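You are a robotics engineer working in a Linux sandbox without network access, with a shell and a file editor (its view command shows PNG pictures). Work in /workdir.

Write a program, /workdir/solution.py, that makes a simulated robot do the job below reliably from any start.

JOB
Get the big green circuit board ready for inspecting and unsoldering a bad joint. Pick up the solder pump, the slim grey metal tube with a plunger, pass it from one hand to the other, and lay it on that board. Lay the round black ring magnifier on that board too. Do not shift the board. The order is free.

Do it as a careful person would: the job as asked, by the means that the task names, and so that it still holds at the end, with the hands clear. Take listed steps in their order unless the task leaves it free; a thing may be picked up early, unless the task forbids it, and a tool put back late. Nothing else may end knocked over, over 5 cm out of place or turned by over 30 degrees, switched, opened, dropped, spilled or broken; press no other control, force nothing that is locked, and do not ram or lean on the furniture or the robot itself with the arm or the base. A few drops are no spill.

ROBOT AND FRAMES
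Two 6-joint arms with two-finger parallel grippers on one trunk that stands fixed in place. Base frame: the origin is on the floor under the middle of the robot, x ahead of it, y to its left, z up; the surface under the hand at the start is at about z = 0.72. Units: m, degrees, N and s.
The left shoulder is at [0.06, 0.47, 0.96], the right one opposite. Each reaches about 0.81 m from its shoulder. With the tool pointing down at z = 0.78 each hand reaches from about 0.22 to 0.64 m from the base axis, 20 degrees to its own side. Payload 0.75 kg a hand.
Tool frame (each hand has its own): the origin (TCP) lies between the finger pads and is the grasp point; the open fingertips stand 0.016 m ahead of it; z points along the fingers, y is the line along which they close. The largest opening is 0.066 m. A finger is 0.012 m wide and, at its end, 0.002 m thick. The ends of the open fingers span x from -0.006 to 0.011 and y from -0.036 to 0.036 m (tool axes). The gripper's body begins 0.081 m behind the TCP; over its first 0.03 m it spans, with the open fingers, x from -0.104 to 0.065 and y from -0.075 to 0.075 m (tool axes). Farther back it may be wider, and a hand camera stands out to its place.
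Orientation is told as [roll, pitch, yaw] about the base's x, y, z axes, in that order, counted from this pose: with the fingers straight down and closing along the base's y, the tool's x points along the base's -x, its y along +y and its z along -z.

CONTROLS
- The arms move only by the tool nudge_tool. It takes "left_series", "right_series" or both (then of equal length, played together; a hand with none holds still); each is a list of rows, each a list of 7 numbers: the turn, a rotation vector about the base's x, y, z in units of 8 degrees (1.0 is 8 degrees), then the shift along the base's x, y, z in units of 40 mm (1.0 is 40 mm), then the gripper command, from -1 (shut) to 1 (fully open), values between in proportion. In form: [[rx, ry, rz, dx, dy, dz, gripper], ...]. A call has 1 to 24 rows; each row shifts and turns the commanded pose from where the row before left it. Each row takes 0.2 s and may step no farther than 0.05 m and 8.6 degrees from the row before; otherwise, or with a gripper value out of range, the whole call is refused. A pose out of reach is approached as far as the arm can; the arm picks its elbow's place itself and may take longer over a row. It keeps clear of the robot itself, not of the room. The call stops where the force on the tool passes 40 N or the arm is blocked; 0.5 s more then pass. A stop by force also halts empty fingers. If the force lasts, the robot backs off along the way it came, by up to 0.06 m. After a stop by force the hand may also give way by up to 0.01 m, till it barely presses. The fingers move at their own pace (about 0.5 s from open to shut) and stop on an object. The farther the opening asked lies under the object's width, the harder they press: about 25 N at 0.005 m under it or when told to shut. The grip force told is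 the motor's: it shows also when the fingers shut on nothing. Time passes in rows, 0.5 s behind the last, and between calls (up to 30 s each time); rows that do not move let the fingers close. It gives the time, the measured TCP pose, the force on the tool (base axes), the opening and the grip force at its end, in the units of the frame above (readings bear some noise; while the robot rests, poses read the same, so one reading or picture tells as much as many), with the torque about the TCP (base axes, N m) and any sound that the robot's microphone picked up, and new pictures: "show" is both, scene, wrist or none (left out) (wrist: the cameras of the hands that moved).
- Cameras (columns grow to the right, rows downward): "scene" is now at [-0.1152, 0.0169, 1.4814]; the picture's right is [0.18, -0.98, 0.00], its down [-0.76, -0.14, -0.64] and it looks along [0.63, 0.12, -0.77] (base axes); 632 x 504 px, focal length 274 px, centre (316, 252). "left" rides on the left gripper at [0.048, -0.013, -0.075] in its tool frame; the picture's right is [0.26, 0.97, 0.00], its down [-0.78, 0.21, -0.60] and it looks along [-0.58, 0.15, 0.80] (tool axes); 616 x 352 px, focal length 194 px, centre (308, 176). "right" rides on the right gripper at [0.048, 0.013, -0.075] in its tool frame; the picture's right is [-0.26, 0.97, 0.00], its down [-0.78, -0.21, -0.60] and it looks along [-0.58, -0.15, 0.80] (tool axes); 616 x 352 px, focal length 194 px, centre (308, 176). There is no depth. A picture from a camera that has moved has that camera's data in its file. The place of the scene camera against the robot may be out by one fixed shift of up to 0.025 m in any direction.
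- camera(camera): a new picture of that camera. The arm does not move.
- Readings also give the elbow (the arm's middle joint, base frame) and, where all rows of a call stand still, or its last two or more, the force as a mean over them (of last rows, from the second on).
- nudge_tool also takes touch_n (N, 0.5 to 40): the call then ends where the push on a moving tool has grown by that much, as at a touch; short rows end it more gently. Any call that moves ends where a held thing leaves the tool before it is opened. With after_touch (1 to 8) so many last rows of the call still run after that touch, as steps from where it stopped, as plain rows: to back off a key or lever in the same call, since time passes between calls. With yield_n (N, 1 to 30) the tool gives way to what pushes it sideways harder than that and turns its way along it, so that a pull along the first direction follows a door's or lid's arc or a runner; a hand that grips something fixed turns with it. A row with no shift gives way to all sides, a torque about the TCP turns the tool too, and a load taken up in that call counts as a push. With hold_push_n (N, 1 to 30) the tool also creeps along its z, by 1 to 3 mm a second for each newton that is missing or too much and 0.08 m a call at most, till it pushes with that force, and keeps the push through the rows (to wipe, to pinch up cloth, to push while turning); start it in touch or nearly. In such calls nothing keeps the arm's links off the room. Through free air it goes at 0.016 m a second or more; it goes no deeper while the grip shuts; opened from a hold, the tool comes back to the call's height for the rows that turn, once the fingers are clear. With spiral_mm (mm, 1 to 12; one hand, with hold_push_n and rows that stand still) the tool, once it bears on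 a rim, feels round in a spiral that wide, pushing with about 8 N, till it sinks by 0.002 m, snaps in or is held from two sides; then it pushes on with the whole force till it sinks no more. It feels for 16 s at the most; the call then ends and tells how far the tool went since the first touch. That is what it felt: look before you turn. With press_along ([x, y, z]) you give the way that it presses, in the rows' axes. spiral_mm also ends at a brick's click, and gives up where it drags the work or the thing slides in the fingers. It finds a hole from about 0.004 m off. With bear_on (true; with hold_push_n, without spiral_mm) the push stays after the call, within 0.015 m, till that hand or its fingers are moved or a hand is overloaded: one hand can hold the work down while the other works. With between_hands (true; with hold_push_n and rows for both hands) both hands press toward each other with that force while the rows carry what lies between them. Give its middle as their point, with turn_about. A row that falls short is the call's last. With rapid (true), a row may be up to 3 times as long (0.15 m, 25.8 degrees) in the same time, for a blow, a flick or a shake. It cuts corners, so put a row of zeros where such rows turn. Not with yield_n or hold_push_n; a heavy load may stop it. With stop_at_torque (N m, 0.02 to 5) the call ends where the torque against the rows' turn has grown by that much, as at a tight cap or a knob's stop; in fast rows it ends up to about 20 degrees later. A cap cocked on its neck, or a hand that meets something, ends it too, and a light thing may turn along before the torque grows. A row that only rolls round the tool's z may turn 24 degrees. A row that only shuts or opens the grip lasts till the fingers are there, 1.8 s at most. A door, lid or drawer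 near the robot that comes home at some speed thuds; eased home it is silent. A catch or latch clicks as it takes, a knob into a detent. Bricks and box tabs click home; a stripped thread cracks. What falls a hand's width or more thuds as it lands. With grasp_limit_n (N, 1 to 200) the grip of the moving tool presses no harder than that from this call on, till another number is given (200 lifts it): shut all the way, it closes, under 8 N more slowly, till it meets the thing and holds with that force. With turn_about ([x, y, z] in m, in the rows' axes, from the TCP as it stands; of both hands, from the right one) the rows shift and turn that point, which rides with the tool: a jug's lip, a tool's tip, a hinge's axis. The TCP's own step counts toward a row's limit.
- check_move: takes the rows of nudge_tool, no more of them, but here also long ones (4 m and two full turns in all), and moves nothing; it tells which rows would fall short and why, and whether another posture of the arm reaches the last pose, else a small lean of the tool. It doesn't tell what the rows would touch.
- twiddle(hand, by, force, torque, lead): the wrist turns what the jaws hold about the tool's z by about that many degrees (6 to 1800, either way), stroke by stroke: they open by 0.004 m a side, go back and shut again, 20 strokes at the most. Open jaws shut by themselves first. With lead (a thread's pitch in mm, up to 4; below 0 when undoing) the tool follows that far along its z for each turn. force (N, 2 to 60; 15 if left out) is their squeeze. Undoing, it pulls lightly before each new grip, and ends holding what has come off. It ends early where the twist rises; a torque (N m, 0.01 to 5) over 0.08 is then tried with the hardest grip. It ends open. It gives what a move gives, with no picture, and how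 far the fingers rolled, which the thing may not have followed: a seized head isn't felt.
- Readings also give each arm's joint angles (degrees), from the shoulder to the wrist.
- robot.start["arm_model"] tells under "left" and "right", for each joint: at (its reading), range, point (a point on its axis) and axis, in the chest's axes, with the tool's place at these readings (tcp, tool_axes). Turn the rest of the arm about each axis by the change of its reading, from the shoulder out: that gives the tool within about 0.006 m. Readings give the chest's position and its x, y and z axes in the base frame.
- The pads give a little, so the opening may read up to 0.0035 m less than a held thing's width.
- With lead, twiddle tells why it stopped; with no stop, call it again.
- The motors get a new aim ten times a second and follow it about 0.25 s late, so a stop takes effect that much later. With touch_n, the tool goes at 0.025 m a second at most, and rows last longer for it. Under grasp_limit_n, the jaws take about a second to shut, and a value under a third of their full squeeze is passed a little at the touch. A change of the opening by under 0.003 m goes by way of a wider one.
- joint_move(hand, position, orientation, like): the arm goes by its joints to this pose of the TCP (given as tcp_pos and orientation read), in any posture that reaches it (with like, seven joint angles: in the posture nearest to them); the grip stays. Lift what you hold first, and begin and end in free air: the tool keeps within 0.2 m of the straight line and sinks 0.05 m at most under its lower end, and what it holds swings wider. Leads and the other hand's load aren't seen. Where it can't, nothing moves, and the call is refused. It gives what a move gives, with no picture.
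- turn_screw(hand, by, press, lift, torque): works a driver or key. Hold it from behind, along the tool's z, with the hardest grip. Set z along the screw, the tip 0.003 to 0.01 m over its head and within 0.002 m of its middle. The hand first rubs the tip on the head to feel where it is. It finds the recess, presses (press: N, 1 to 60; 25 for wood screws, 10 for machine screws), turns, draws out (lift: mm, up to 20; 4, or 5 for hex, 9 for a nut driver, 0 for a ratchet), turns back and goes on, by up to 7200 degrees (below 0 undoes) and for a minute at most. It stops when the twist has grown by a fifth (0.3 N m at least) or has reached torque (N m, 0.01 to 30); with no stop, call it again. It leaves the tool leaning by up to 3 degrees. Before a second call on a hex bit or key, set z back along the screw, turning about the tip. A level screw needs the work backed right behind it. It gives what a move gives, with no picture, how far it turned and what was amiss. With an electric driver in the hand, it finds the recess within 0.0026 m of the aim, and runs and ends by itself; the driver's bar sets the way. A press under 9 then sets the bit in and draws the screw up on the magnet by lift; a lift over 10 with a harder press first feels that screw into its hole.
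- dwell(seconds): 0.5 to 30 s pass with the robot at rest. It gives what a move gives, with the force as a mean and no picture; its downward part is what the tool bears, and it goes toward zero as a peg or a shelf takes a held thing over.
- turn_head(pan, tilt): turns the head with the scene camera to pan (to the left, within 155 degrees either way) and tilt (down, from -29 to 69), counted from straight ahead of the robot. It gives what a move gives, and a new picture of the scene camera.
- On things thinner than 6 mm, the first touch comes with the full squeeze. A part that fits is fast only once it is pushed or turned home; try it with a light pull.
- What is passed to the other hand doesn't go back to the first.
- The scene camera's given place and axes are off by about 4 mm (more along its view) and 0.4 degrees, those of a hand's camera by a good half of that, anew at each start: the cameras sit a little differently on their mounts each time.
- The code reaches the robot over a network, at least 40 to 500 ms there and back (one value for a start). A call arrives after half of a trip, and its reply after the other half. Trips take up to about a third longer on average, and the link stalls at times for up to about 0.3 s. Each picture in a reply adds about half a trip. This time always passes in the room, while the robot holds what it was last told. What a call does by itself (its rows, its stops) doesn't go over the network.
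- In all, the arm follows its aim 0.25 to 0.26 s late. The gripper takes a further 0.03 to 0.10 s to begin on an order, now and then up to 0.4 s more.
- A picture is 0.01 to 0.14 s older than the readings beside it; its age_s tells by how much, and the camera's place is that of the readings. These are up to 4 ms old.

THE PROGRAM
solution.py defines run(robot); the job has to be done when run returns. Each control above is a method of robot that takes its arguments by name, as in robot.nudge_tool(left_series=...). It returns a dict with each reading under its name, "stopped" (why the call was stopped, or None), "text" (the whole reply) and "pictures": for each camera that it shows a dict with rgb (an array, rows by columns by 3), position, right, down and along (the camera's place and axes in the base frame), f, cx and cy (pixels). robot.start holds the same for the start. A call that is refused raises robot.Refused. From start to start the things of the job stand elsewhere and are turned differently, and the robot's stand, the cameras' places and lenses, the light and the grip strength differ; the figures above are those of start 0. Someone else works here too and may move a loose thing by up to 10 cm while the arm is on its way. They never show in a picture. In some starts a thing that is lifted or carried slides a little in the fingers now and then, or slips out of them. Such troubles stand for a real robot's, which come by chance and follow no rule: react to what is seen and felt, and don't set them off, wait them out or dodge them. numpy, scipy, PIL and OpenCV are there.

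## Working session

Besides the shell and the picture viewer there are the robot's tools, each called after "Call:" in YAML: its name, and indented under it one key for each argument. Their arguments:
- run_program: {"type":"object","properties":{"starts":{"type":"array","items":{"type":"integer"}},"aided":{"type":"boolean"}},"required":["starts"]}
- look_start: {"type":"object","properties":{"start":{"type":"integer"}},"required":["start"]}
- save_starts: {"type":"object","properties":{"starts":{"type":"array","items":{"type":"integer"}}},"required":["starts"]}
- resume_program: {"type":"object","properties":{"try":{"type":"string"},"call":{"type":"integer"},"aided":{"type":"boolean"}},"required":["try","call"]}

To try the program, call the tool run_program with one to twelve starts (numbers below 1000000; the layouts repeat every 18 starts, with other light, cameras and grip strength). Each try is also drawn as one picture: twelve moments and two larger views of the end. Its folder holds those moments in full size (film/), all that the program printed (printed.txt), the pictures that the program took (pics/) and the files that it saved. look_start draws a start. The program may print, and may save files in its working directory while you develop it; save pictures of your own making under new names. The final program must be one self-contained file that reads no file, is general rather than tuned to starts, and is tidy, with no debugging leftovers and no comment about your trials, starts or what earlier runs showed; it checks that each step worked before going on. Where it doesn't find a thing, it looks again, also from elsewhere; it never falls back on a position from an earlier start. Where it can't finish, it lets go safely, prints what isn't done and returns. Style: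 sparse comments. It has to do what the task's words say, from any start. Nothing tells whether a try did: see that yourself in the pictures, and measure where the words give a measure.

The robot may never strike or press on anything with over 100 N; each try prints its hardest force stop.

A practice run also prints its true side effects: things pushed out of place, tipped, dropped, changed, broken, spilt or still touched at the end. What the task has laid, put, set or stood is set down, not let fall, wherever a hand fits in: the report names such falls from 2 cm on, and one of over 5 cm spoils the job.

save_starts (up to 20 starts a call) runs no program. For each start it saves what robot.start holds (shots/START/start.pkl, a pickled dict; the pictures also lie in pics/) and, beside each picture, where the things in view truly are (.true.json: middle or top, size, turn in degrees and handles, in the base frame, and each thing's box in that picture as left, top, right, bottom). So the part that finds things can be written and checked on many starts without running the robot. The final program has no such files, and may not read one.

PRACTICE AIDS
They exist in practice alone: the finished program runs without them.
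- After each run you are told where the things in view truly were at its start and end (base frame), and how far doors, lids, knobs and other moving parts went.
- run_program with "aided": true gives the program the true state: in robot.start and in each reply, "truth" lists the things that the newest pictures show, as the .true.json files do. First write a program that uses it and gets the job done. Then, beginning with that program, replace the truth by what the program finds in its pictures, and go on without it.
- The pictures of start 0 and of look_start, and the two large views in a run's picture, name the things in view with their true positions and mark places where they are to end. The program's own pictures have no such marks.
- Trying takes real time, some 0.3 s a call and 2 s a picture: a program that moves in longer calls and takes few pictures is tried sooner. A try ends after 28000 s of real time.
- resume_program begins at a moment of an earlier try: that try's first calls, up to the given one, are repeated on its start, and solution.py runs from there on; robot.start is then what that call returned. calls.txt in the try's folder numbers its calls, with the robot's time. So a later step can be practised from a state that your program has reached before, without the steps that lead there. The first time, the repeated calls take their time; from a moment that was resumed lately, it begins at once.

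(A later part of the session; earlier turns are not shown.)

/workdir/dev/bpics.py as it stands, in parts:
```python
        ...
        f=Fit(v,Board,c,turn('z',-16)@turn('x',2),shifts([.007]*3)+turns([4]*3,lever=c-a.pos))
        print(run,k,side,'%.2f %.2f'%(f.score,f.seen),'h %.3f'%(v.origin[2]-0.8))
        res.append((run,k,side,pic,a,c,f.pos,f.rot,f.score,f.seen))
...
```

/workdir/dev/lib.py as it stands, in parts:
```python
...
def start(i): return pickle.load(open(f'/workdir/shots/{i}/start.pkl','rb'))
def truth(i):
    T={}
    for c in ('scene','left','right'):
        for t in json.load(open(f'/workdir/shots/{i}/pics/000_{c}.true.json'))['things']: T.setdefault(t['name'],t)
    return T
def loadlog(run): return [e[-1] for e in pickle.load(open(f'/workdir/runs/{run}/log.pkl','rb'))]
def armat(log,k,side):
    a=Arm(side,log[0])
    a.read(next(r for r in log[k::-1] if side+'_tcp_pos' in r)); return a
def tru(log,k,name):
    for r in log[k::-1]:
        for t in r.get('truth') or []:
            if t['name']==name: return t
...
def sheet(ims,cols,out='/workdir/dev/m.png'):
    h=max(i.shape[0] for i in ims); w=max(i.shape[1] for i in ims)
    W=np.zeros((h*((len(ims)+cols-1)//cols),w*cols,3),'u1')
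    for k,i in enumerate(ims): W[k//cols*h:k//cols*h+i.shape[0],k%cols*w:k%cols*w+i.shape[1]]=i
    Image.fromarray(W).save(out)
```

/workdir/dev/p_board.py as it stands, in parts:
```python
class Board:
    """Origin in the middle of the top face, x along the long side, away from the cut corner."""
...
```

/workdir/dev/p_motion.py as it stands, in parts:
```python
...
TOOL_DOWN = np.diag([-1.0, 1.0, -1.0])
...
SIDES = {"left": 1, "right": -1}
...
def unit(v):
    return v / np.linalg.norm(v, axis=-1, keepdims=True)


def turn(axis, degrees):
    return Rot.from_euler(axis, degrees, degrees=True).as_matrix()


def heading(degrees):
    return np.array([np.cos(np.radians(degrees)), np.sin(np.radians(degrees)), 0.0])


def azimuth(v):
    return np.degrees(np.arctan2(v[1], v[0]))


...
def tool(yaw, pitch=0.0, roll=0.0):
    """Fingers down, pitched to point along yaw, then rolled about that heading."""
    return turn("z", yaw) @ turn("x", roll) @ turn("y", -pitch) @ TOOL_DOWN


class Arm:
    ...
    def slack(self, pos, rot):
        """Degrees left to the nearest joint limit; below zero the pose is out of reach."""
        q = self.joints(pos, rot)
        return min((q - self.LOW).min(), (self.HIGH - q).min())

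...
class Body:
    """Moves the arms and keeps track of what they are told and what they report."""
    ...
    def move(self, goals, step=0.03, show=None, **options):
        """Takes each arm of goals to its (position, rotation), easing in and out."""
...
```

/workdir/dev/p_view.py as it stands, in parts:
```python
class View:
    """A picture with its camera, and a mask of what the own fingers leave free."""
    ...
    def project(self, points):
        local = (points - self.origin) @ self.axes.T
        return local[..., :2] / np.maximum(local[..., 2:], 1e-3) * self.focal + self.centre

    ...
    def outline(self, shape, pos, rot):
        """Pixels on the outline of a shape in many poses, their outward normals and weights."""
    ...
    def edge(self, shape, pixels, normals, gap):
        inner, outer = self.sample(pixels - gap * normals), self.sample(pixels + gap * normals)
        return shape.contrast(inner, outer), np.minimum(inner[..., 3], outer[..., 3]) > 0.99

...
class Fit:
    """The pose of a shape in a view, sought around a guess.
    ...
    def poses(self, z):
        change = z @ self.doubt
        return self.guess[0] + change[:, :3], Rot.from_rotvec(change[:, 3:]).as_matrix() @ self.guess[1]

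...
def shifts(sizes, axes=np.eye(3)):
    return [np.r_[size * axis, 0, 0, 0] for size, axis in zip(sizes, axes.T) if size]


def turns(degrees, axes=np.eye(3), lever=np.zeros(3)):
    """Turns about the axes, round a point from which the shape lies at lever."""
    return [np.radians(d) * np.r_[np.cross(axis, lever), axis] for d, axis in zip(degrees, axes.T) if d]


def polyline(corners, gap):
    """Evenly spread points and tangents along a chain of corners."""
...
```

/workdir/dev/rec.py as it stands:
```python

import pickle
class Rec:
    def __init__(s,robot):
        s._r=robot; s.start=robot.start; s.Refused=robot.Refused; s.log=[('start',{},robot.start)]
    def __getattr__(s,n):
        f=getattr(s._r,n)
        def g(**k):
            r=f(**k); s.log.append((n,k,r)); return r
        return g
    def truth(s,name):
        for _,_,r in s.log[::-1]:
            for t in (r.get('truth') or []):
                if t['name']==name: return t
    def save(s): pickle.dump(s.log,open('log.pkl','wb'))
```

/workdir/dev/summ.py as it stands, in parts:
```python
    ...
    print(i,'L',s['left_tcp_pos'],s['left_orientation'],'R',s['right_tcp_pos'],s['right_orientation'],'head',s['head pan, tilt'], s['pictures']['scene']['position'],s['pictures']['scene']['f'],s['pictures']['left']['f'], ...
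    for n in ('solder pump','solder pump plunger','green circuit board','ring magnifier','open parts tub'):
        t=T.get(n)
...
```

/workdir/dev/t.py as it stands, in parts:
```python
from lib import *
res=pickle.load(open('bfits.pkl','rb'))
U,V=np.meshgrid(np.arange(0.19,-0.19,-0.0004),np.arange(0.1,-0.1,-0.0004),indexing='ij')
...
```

View /workdir/dev/m.png

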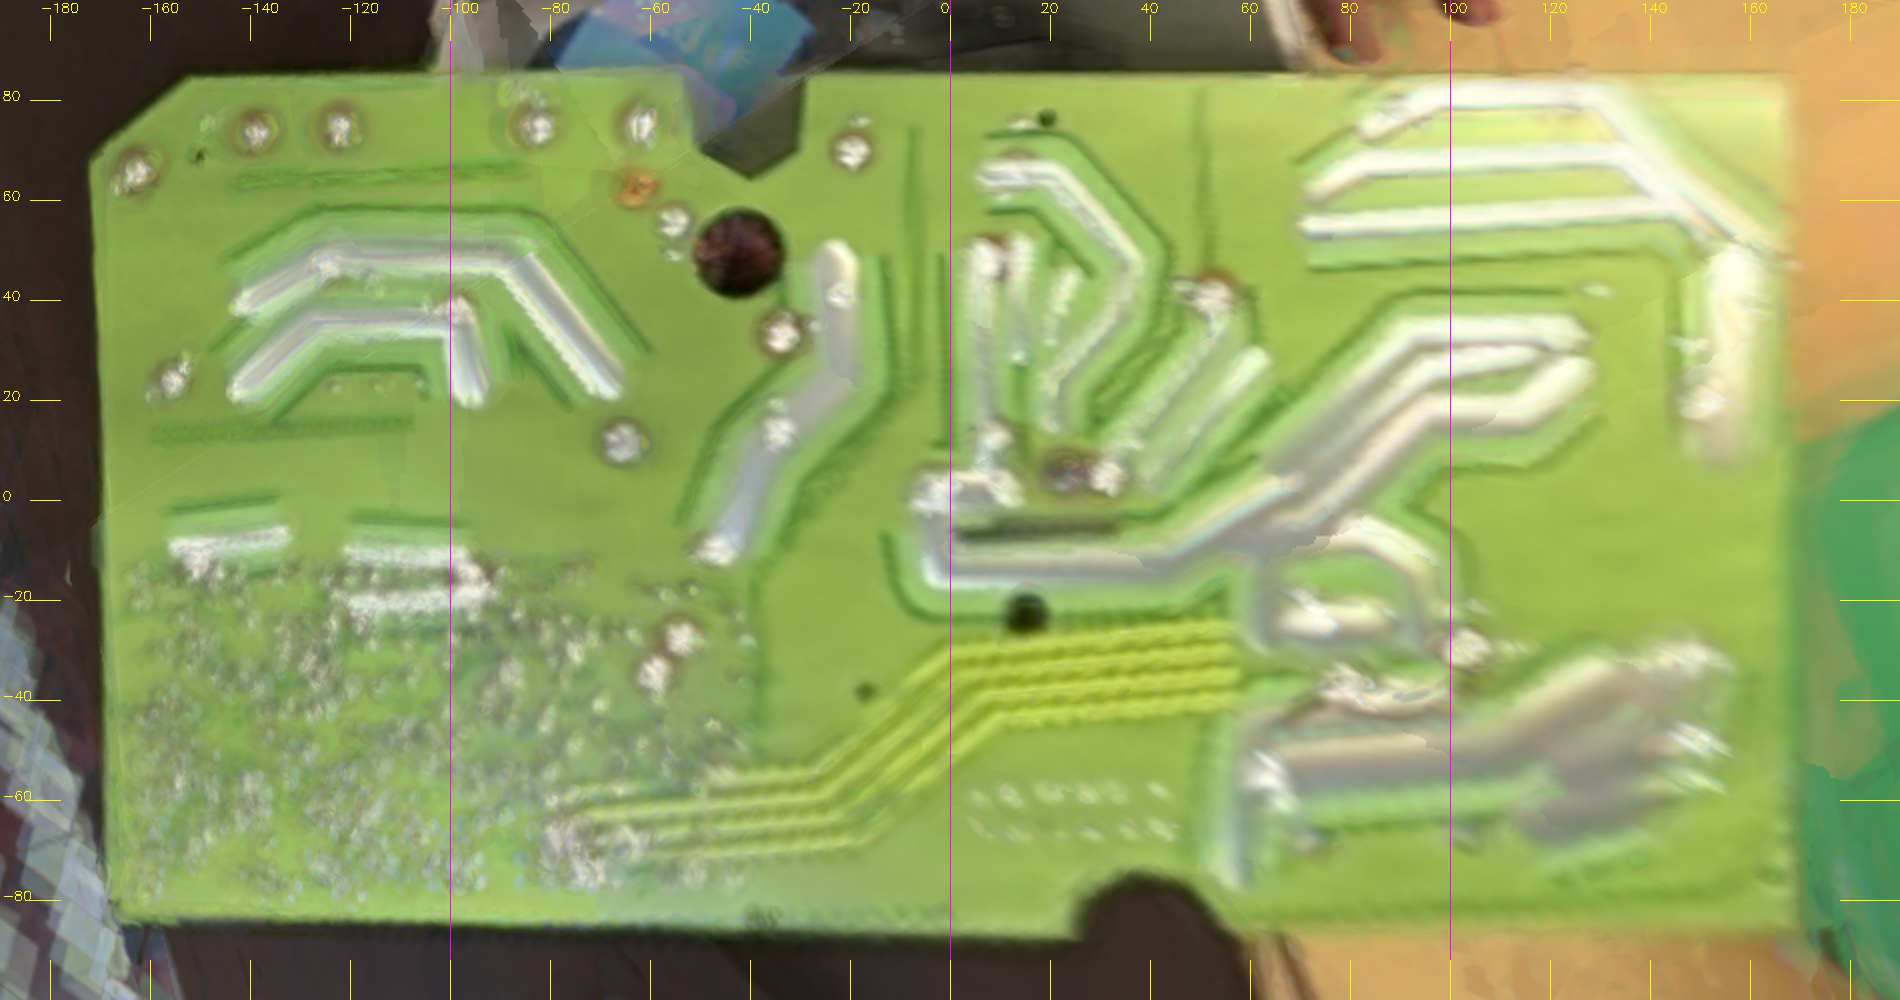

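```bash
cd /workdir/dev; cat > bba.py <<'E'
from lib import *
from scipy.optimize import least_squares
res=pickle.load(open('bfits.pkl','rb'))
seen_=set(); R2=[]
for r in res:
    key=r[3]['rgb'][::40,::40].tobytes()
    if key not in seen_: seen_.add(key); R2.append(r)
res=R2
C=np.array([(168,85.5),(-29,85.5),(-30,70),(-40,64.5),(-51,70),(-53.5,86),(-153,85),(-172,68),(-168,-84),(25,-88),(28,-79),(39,-74),(51,-78),(58,-87),(169,-85)],float)
H=np.array([-42,49.5,9.])
counts=[max(1,round(np.linalg.norm(b-a)/(7 if np.linalg.norm(b-a)>30 else 4))) for a,b in zip(C,np.roll(C,-1,0))]
def geom(x):
    C=x[:30].reshape(-1,2); P=[];T=[]
    for a,b,n in zip(C,np.roll(C,-1,0),counts):
        for k in range(n): P.append(a+(b-a)*(k+.5)/n); T.append(unit(b-a))
    for a in np.arange(0,6.28,0.524):
        P.append(x[30:32]+x[32]*np.array([np.cos(a),np.sin(a)])); T.append([np.sin(a),-np.cos(a)])
    return np.pad(np.array(P)/1000,((0,0),(0,1))),np.pad(np.array(T),((0,0),(0,1)))
x=np.r_[C.ravel(),H]; x0=x.copy()
views=[View(r[3],r[4]) for r in res]
for it in range(4):
    Board.POINTS,Board.TANGENTS=geom(x)
    fits=[]
    A=np.zeros((33,33)); b=np.zeros(33); rms=[]
    dP=[(geom(x+0.01*e)[0]-Board.POINTS)/0.01 for e in np.eye(33)]
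    for r,v in zip(res,views):
        c=r[5]; a=r[4]
        f=Fit(v,Board,c,turn('z',-16)@turn('x',2),shifts([.007]*3)+turns([4]*3,lever=c-a.pos)); fits.append(f)
        if f.score<0.45: continue
        px,n,w=v.outline(Board,*f.poses(f.z+0.01*np.eye(7,6,-1)))
        Jp=((px[1:]-px[0])*n[0]).sum(-1).T/0.01
        Js=np.array([((v.project(f.pos+(Board.POINTS+0.01*d)@f.rot.T)-px[0])*n[0]).sum(-1)/0.01 for d in dP]).T
        steps=np.arange(-3,3.1,0.125)
        con,seen=v.edge(Board,px[0]+steps[:,None,None]*n[0],n[0],1)
        pk=con.argmax(0); h=con.max(0); off=steps[pk]
        wt=seen.all(0)*(abs(off)<2.9)*h**2/(h**2+1)/(1+(off/1.0)**2)
        rms.append(np.sqrt((wt*off**2).sum()/wt.sum()))
        Npp=Jp.T@(Jp*wt[:,None])+np.eye(6)*4; Nps=Jp.T@(Js*wt[:,None]); Nss=Js.T@(Js*wt[:,None])
        bp=Jp.T@(wt*off)-4*f.z; bs=Js.T@(wt*off)
        K=np.linalg.solve(Npp,Nps); A+=Nss-Nps.T@K; b+=bs-K.T@bp
    dx=np.linalg.solve(A+np.eye(33)*0.5,b-0.5*(x-x0)); x=x+dx
    print(it,len(rms),np.mean(rms),np.mean([f.score for f in fits]),abs(dx).max())
print(np.round(x[:30].reshape(-1,2),1).tolist(),x[30:])
for r,f in zip(res,fits):
    a=r[4]; E=Rot.from_matrix(f.rot@(turn('z',-16)@turn('x',2)).T).as_rotvec(degrees=True)
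    print(r[0],r[1],r[2][0],'%.2f %.2f'%(f.score,f.seen),np.round(f.z[:3]*7,1),np.round(E,1),'tool',np.round(a.rot.T@E,1))
E
time python bba.py
```

```text
0 66 0.4794503179296434 0.6468547725005687 5.232354444823523
1 67 0.36752457705790276 0.6654774941379027 1.0297070187554367
2 67 0.36032654700365446 0.6658850029144715 0.2985507824377853
3 67 0.3594238918918889 0.665871501513279 0.1819460388653223
[[166.9, 86.3], [-31.5, 87.5], [-32.4, 71.9], [-41.5, 66.0], [-51.2, 71.8], [-54.8, 88.6], [-152.9, 88.4], [-173.4, 71.9], [-168.6, -81.9], [26.4, -90.8], [29.9, -80.9], [38.6, -76.9], [49.4, -79.2], [58.6, -89.6], [175.6, -89.5]] [-43.7934  51.4728   8.1038]
002_start0 0 r 0.74 0.44 [ 0.4 -8.2  1.4] [-1.8  0.8 -4.2] tool [1.8 0.9 4.2]
002_start0 16 l 0.69 0.85 [-1.4 -1.5 -0.1] [-1.7  1.4  2.6] tool [ 2.2  0.6 -2.6]
002_start0 17 r 0.72 0.70 [ 2.  -3.7  0.9] [-1.5  0.2 -4. ] tool [1.4 0.7 4. ]
002_start0 19 l 0.69 0.92 [ 4.9 -1.3  7.5] [-1.5  2.6  2.7] tool [ 1.4 -0.1 -3.8]
002_start0 19 r 0.72 0.80 [-3.9 -2.6 -1.7] [-0.4  4.2 -0.8] tool [0.4 2.4 3.5]
002_start0 20 l 0.67 0.79 [ 3.3 -3.4  7.5] [-1.7  2.5  2.7] tool [-0.1 -1.8 -3.6]
002_start0 20 r 0.71 0.66 [ 1.2 -6.2  1.2] [-1.6  0.2 -4.2] tool [1.6 0.2 4.2]
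002_start0 21 l 0.67 0.79 [ 3.3 -3.8  8.2] [-1.6  2.6  2.6] tool [-0.  -1.7 -3.6]
002_start0 21 r 0.70 0.67 [-0.2 -3.9  1.8] [-1.4  0.5 -4. ] tool [-0.5  1.3  4. ]
002_start0 22 l 0.68 0.79 [ 2.9 -3.9  8.2] [-1.5  2.5  2.6] tool [-0.1 -1.6 -3.6]
002_start0 22 r 0.63 0.49 [ 1.2 -5.2  2.3] [-2.   0.2 -4.4] tool [2.  0.2 4.4]
003_start4 0 r 0.72 0.50 [-5.3 -2.4  4.1] [ 2.5  2.8 -3.3] tool [-2.5  2.8  3.3]
003_start4 2 l 0.75 0.35 [-1.7  1.2 -0.9] [ 4.   0.5 -0.5] tool [ 0.7  4.  -0.1]
003_start4 2 r 0.76 0.59 [-4.1 -0.8  4.8] [ 2.   2.7 -2.9] tool [-2.   2.7  2.9]
003_start4 3 l 0.75 0.35 [-1.4  1.5 -1.2] [ 4.   0.5 -0.5] tool [ 0.7  4.  -0.1]
003_start4 3 r 0.76 0.44 [-1.7  3.1  4.8] [ 1.6  2.7 -3. ] tool [2.8 1.7 3. ]
003_start4 4 l 0.74 0.35 [-3.   2.6 -1.5] [ 3.8  0.3 -0.3] tool [ 0.5  3.8 -0.1]
003_start4 4 r 0.76 0.44 [-1.4  3.2  4.6] [ 1.8  2.6 -2.7] tool [2.7 1.7 2.7]
004_start3 0 l 0.74 0.69 [0.3 0.4 0.3] [ 1.5 -1.2  0.8] tool [-1.4 -1.1 -0.8]
004_start3 0 r 0.68 0.58 [-1.6 -0.3  0.1] [ 1.5  0.7 -3.1] tool [-1.5  0.7  3.1]
004_start3 3 l 0.75 0.47 [ 0.5 -0.4 -1. ] [ 1.9 -0.9  1.1] tool [-2.  -0.2 -1.3]
004_start3 4 l 0.67 0.42 [-0.5 -0.5 -0.9] [ 2.3 -1.1  0.8] tool [-2.4 -0.3 -1.1]
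004_start3 5 l 0.80 0.73 [ 0.4 -0.9  0.1] [ 2.1 -0.7  1.1] tool [-2.   0.4 -1.4]
004_start3 6 l 0.81 0.49 [ 0.   0.3 -1.5] [ 1.7 -0.6  0.4] tool [-0.7  1.7 -0.5]
004_start3 8 l 0.56 0.54 [ 2.1 -1.4 -1.6] [ 0.2 -0.4 -0.7] tool [-0.2 -0.3  0.8]
004_start3 11 r 0.76 0.58 [ 1.6  2.1 -4.2] [ 0.3  1.  -2.6] tool [-0.6  1.1  2.5]
004_start3 12 r 0.76 0.48 [ 0.5  1.3 -5.5] [ 0.8  0.3 -2.6] tool [-0.9  0.5  2.6]
004_start3 13 r 0.77 0.56 [ 0.9  2.  -4.5] [ 0.6  0.4 -2.5] tool [-0.8  0.6  2.4]
004_start11 0 r 0.70 0.50 [-0.1 -1.4 -1.7] [-2.6 -2.9  4.7] tool [ 2.7 -2.9 -4.7]
004_start11 3 l 0.65 0.35 [ 5.6 -2.3 -5.9] [-1.9  1.8 -2.2] tool [2.2 1.  2.5]
004_start11 4 l 0.60 0.34 [-0.5 -3.4  1.3] [-0.6 -0.2 -1.7] tool [ 0.4 -0.4  1.7]
004_start11 5 l 0.77 0.64 [ 0.5 -3.9  1.8] [-0.8  0.1 -2.1] tool [ 0.4 -0.3  2.1]
004_start11 6 l 0.75 0.44 [-2.2 -1.7  1.9] [-1.4  0.4 -1.6] tool [ 0.6 -1.3  1.7]
004_start11 8 l 0.39 0.53 [ 1.  -2.6  1.8] [-0.4 -0.5 -1.2] tool [ 0.5 -0.5  1.1]
004_start11 11 r 0.78 0.59 [-1.8  2.6 -3.9] [-3.3 -2.4  2.3] tool [ 3.3 -2.8 -1.9]
004_start11 12 r 0.76 0.51 [-3.3  2.5 -4.9] [-3.5 -2.9  2.5] tool [ 2.9 -3.7 -2.3]
004_start11 13 r 0.77 0.51 [-3.2  2.2 -4.1] [-3.2 -3.1  3.1] tool [ 2.8 -3.7 -2.8]
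005_start1 0 r 0.77 0.55 [-4.3 -1.4  4.7] [ 2.   2.5 -1. ] tool [-2.   2.5  1. ]
005_start2 0 r 0.66 0.38 [-4.4  3.   0.1] [ 1.2  0.1 -2.8] tool [-1.2  0.1  2.7]
006_start5 0 l 0.75 0.51 [-7.  -4.3  4.2] [-5.   1.9 -0.3] tool [5.  1.9 0.4]
006_start5 17 l 0.64 0.70 [10.9 11.   5. ] [-1.3  0.3  5. ] tool [ 0.4 -4.7 -2. ]
006_start5 18 l 0.60 0.54 [11.1  8.   5.8] [-0.7  0.5  4.8] tool [-0.1 -4.4 -2.1]
006_start5 19 l 0.50 0.31 [ 0.4  0.3 -0.1] [1.  2.8 2.4] tool [-1.5 -1.2 -3.3]
006_start5 21 r 0.42 0.54 [-0.9  2.1  5.9] [ 1.2 -0.3 -1.3] tool [-1.3 -0.6  1.1]
006_start5 22 r 0.54 0.62 [-3.5 -0.6  8.1] [ 1.3 -0.6 -1.2] tool [-1.5 -0.7  0.9]
006_start11 15 l 0.61 0.69 [3.5 5.7 1.1] [ 1.  -0.8  1.1] tool [-1.2 -1.1  0.5]
006_start11 16 l 0.57 0.51 [2.5 4.2 1.4] [ 1.7 -1.1  1.2] tool [-1.9 -1.2  0.7]
006_start11 17 l 0.48 0.49 [2.5 4.  2.7] [ 0.8 -6.7  7.2] tool [-1.8 -8.8  4. ]
006_start11 19 r 0.40 0.57 [-1.1  7.9 -3.6] [-3.8 -1.3  4.4] tool [ 2.9  0.9 -5.2]
006_start11 20 r 0.53 0.65 [-4.7  5.7 -2.1] [-4.1 -1.9  4.8] tool [ 2.9  0.5 -5.9]
006_start17 0 r 0.77 0.64 [-1.2 -4.1  1. ] [ 0.2  2.  -3.3] tool [-0.3  2.   3.3]
006_start17 17 l 0.64 0.71 [0.8 3.7 2.6] [-0.2  1.5  0. ] tool [ 0.1  0.4 -1.4]
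006_start17 18 l 0.57 0.51 [0.6 2.2 1.2] [0.1 1.3 0.2] tool [-0.2  0.3 -1.3]
006_start17 19 l 0.49 0.46 [2.5 2.2 2.1] [-0.8 -3.2  5.5] tool [-0.  -6.3  1.2]
006_start17 21 r 0.46 0.53 [ 0.1  3.3 -2. ] [ 1.2  3.5 -1.7] tool [0.5 1.6 3.7]
006_start17 22 r 0.53 0.59 [-2.4  3.2 -0.2] [ 1.   3.4 -1.9] tool [0.5 1.4 3.7]
006_start17 32 l 0.61 0.53 [-0.9  5.7 -0.4] [0.5 0.9 1. ] tool [ 0.1  0.9 -1.2]
006_start17 49 l 0.52 0.62 [-0.4  6.9 -0.3] [0.6 1.2 0.9] tool [ 0.3  1.1 -1.1]
006_start17 50 l 0.57 0.58 [-0.4  7.4 -0.1] [0.6 1.3 0.9] tool [ 0.3  1.1 -1.2]
006_start17 53 l 0.69 0.49 [-1.1  6.   0.7] [1.3 1.  1. ] tool [-0.3  1.6 -1. ]
006_start17 54 l 0.71 0.50 [-0.9  6.3  0.5] [1.1 1.  1. ] tool [-0.1  1.4 -1.1]
006_start17 55 l 0.59 0.62 [-0.6  6.8 -0.1] [0.5 1.2 0.9] tool [ 0.4  1.1 -1.1]
s7 0 r 0.73 0.51 [-2.   1.1 -0.9] [ 3.1  0.6 -5.5] tool [-3.2  0.6  5.5]
s8 0 l 0.75 0.62 [-6.7  3.9  4.7] [-1.5  3.2  0.7] tool [ 1.5  3.2 -0.7]
s9 0 r 0.76 0.55 [-2.1 -3.8  3.2] [-0.6  2.9 -2. ] tool [0.5 2.9 2. ]
s10 0 r 0.67 0.46 [-0.1 -6.4  0.7] [-2.8  1.   5.5] tool [ 2.8  1.  -5.5]
s14 0 r 0.70 0.56 [-1.  -4.4  2.8] [ 0.6  2.6 -0.9] tool [-0.6  2.6  0.8]
s15 0 l 0.75 0.67 [ 3.4  1.8 -0.1] [ 3.6 -0.   2.1] tool [-3.5 -0.  -2.1]
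s16 0 l 0.72 0.65 [ 3.3  9.3 -0.9] [5.4 1.8 1.9] tool [-5.4  1.9 -1.9]
s16 0 r 0.55 0.55 [-3.9  1.8  3.4] [ 0.7  0.9 -3.3] tool [-0.7  0.9  3.2]
real	1m33.705s
user	1m31.193s
sys	0m5.094s
```

```bash
cd /workdir/dev
cat > p_board.py <<'E'


class Board:
    """Origin in the middle of the top face, x along the long side, away from the cut corner."""
    CORNERS = np.array([
        [166.9, 86.3], [-31.5, 87.5], [-32.4, 71.9], [-41.5, 66], [-51.2, 71.8], [-54.8, 88.6], [-152.9, 88.4],
        [-173.4, 71.9], [-168.6, -81.9], [26.4, -90.8], [29.9, -80.9], [38.6, -76.9], [49.4, -79.2],
        [58.6, -89.6], [175.6, -89.5], [166.9, 86.3]]) / 1000
    HOLE = [-0.0438, 0.0515] + 0.0083 * circle(np.arange(0, -361, -36))[:, :2]
    POINTS, TANGENTS = (np.pad(np.vstack(part), ((0, 0), (0, 1)))
                        for part in zip(polyline(CORNERS, 0.007), polyline(HOLE, 0.007)))

    @classmethod
    def contour(cls, eye):
        return cls.POINTS, cls.TANGENTS, np.ones((len(eye), len(cls.POINTS)))

    @staticmethod
    def contrast(inner, outer):
        change = inner - outer
        return np.maximum(change[..., 1] + 0.6 * change[..., 2], 0) / (0.06 * (inner + outer)[..., 0] + 6)

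    @staticmethod
    def likeness(view, pos, rot):
        return 1
E
cat >> p_view.py <<'E'


def circle(degrees):
    angles = np.radians(degrees)
    return np.stack([np.cos(angles), np.sin(angles), 0 * angles], -1)
E
cat > t.py <<'E'
from lib import *
out=[]
for i in range(18):
    s=start(i); c=np.array(truth(i)['green circuit board']['centre']); c[2]=0.802
    v=View(s['pictures']['scene'])
    f=Fit(v,Board,c,turn('z',-16),shifts([.015]*3)+turns([4]*3))
    e=Rot.from_matrix(f.rot).as_euler('ZYX',degrees=True)
    print(i,c[:2],'%.2f'%f.score,np.round((f.pos-c)*1000),np.round(e,1)); out.append([*(f.pos-c)*1000,*e])
print(np.median(out,0),np.std(out,0))
ims=[]
for i in range(18):
    s=start(i)
    for side in ('left',):
        pic=s['pictures'][side]; a=Arm(side,s); v=View(pic,a)
        o=(255*(pic['rgb']/255.)**0.55).astype('u1')
        col=[]
        for sg in (1,-1):
            p=v.project(a.pos+a.rot@np.array([0.001,sg*(a.width/2),0.016]))
            cr=cv2.getRectSubPix(o,(40,40),tuple(float(x) for x in p)); cr=cv2.resize(cr,None,fx=5,fy=5,interpolation=cv2.INTER_CUBIC)
            cv2.drawMarker(cr,(100,100),(255,0,0),0,8); col.append(cr)
        ims.append(np.vstack(col))
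sheet(ims,9)
E
python t.py
```

```text
0 [ 0.553 -0.017] 0.61 [-19. -11.  10.] [-16.2   1.2   3. ]
1 [ 0.453 -0.067] 0.75 [-1. -5. -1.] [-16.4   0.8   2.1]
2 [ 0.503 -0.017] 0.54 [-22.  12.  -1.] [-16.2   0.6   2.3]
3 [ 0.503 -0.067] 0.67 [-13.  -1.   2.] [-16.2   1.5   2.6]
4 [ 0.503 -0.067] 0.72 [-30.   2.  -4.] [-16.3   1.2   1.8]
5 [ 0.503 -0.067] 0.63 [-8. -3.  9.] [-16.1   1.1   3.3]
6 [ 0.453 -0.117] 0.76 [-22.  16.   5.] [-15.9   1.6   2.7]
7 [ 0.453 -0.117] 0.78 [-12.  -6.   1.] [-16.1   0.9   2.9]
8 [ 0.553 -0.017] 0.71 [-16.  -8.  -2.] [-16.1   0.9   2.7]
9 [ 0.453 -0.067] 0.70 [  8.   9. -10.] [-16.1   1.1   2.1]
10 [ 0.503 -0.067] 0.71 [-2. 19.  2.] [-15.9   0.9   2.3]
11 [ 0.503 -0.067] 0.66 [-25.  -8.   9.] [-16.2   0.9   2.4]
12 [ 0.503 -0.067] 0.74 [ -9. -17.  -7.] [-16.6   0.8   2.4]
13 [ 0.503 -0.117] 0.78 [-13.  -8.  -6.] [-15.9   0.4   2.3]
14 [ 0.553 -0.067] 0.71 [-30.  12.   1.] [-15.9   1.1   2.3]
15 [ 0.503 -0.017] 0.71 [-17.  -6.   3.] [-15.8   1.4   2.9]
16 [ 0.503 -0.067] 0.65 [-28.   5.  -1.] [-16.    0.9   2.6]
17 [ 0.503 -0.067] 0.69 [-33.   3.  -1.] [-16.6   1.1   2.7]
[-16.2955  -2.268    0.3562 -16.1238   0.9843   2.5049] [10.9183  9.7806  5.377   0.2118  0.2858  0.3532]
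```

View /workdir/dev/m.png

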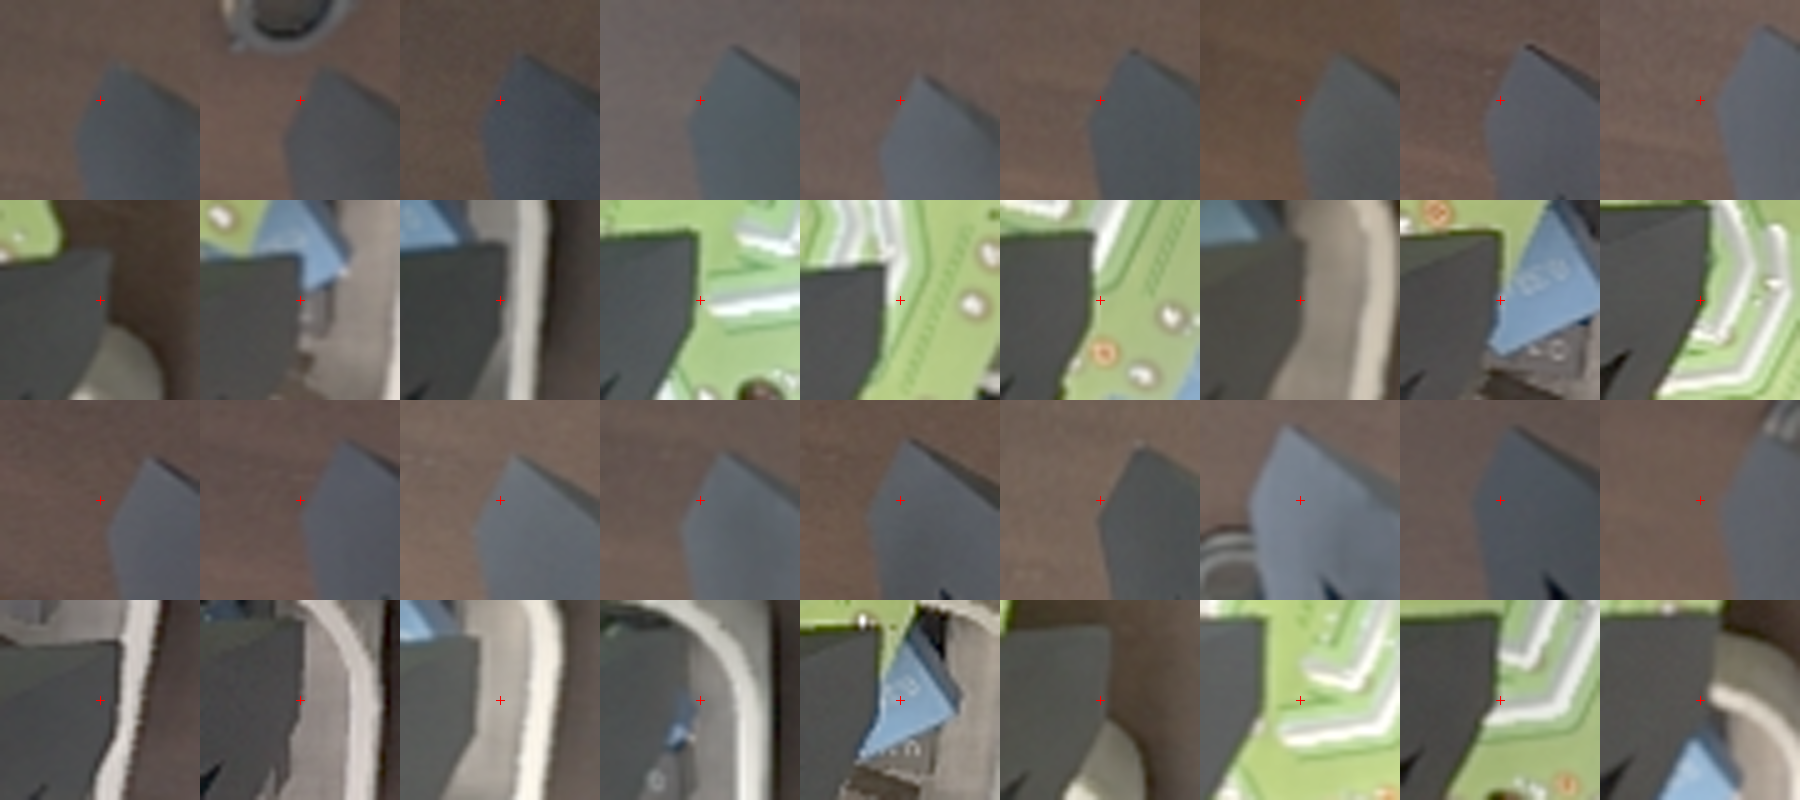

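```bash
cd /workdir/dev
cat > t.py <<'E'
from lib import *
ims=[]
for run,ks,side in (('002_start0',(3,4,5,6),'left'),('003_start4',(2,3,4),'left'),('006_start5',(38,39,40),'left'),('006_start17',(36,37),'left')):
    log=loadlog(run)
    for k in ks:
        if side not in log[k].get('pictures',{}): continue
        pic=log[k]['pictures'][side]; v=View(pic,armat(log,k,side)); t=tru(log,k,'ring magnifier')
        c=np.array(t['centre']); d=np.linalg.norm(c-v.origin); w=int(0.11/d*194)
        o=(255*(pic['rgb']/255.)**0.6).astype('u1')
        o=cv2.resize(cv2.getRectSubPix(o,(w,w),tuple(float(x) for x in v.project(c))),(440,440),interpolation=cv2.INTER_CUBIC)
        cv2.putText(o,f'{run} {k} yaw{t["yaw"]} az{azimuth(v.origin-c):.0f}',(5,15),0,0.5,(255,255,0),1); ims.append(o)
sheet(ims,4)
E
python t.py
```

```text
(no output)
```

View /workdir/dev/m.png

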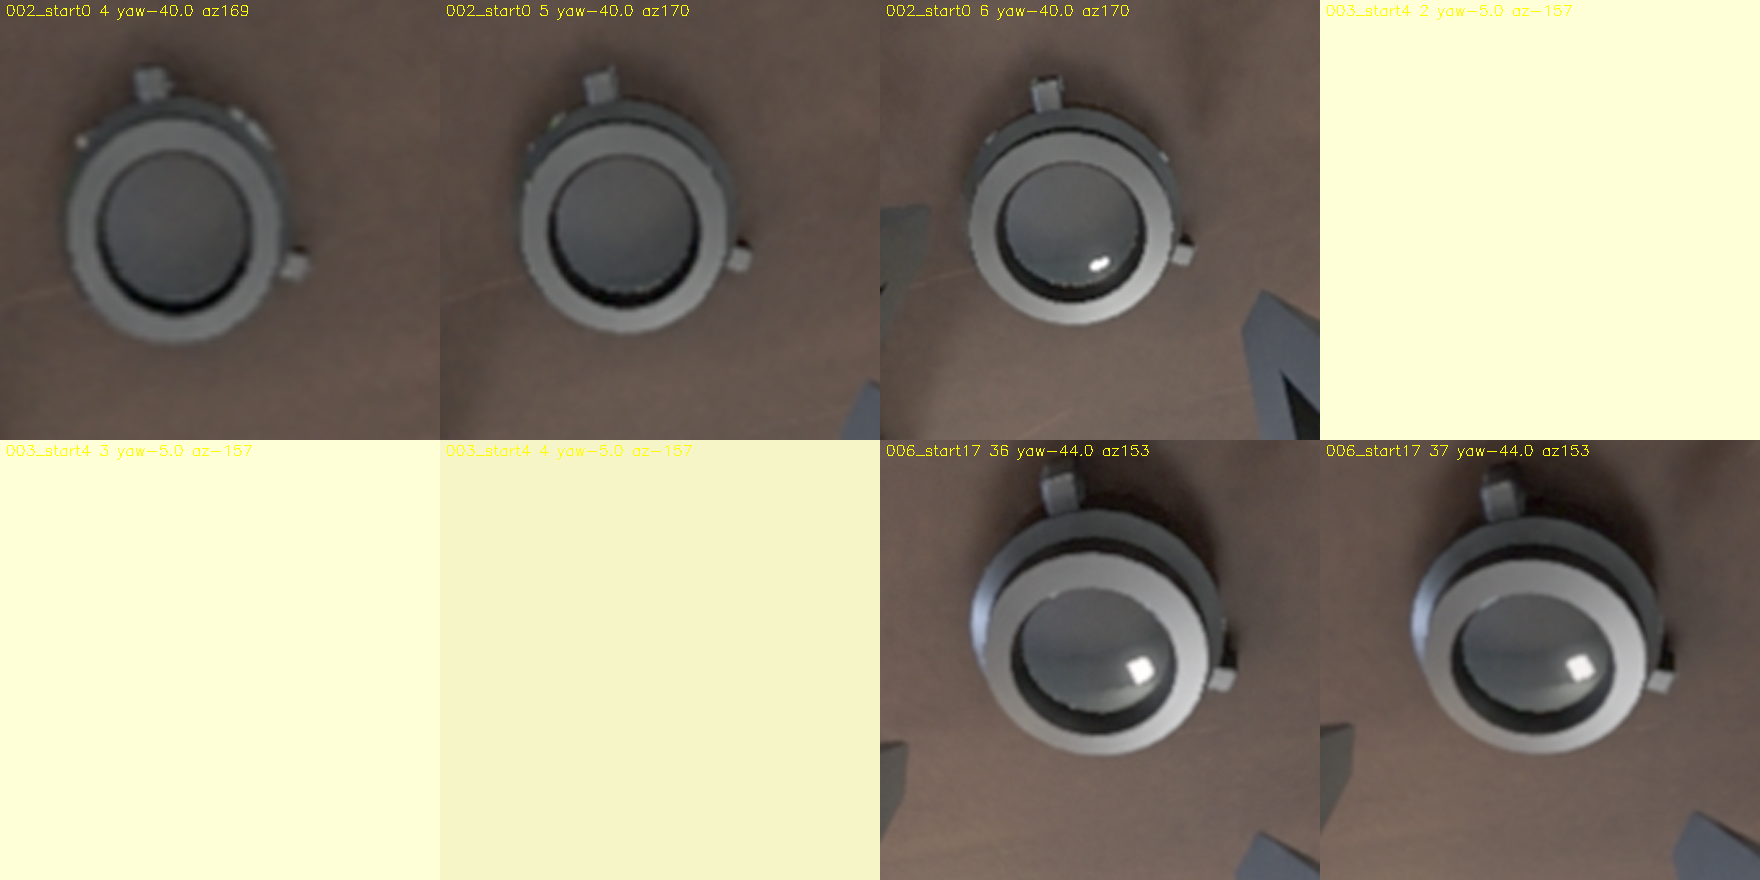

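```bash
cd /workdir/dev; cat > x_collect.py <<'E'
def run(robot):
    robot=Rec(robot); B=Body(robot); L=B.arms['left']; R=B.arms['right']
    park={A:(np.array([0.34,0.40*SIDES[A.side],1.02]),tool(-15*SIDES[A.side])) for A in (L,R)}
    def lean(A,p,yaw):
        az=azimuth(p-A.shoulder)
        for d in range(0,40,4):
            for y in (yaw,yaw+180):
                r=turn('z',az)@turn('y',-d)@turn('z',y-az)@TOOL_DOWN
                if A.slack(p,r)>3: return p,r
    try:
        robot.turn_head(pan=0,tilt=48)
        B.move(park,show='both')
        for h,al in ((0.15,0),(0.10,1),(0.05,1)):
            P=robot.truth('solder pump'); G=robot.truth('ring magnifier'); C=robot.truth('green circuit board')
            p=np.array(P['centre']); g=np.array(G['centre'])
            goals={}
            d=(p-C['centre'])@heading(74)
            if h>0.06 or d<-0.19: goals[R]=lean(R,p+[0,0,h]+(0.03*heading(P['yaw']+180) if al else 0),P['yaw']+180 if al else azimuth(p-R.shoulder))
            if h>0.06 or g[1]-C['centre'][1]>0.24: goals[L]=(g+[0,0,h],tool(azimuth(g-L.shoulder),18*al))
            if goals: B.move(goals,show='wrist')
    finally:
        robot.save()
E
cat p_motion.py rec.py x_collect.py > ../solution.py
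```

```text
(no output)
```

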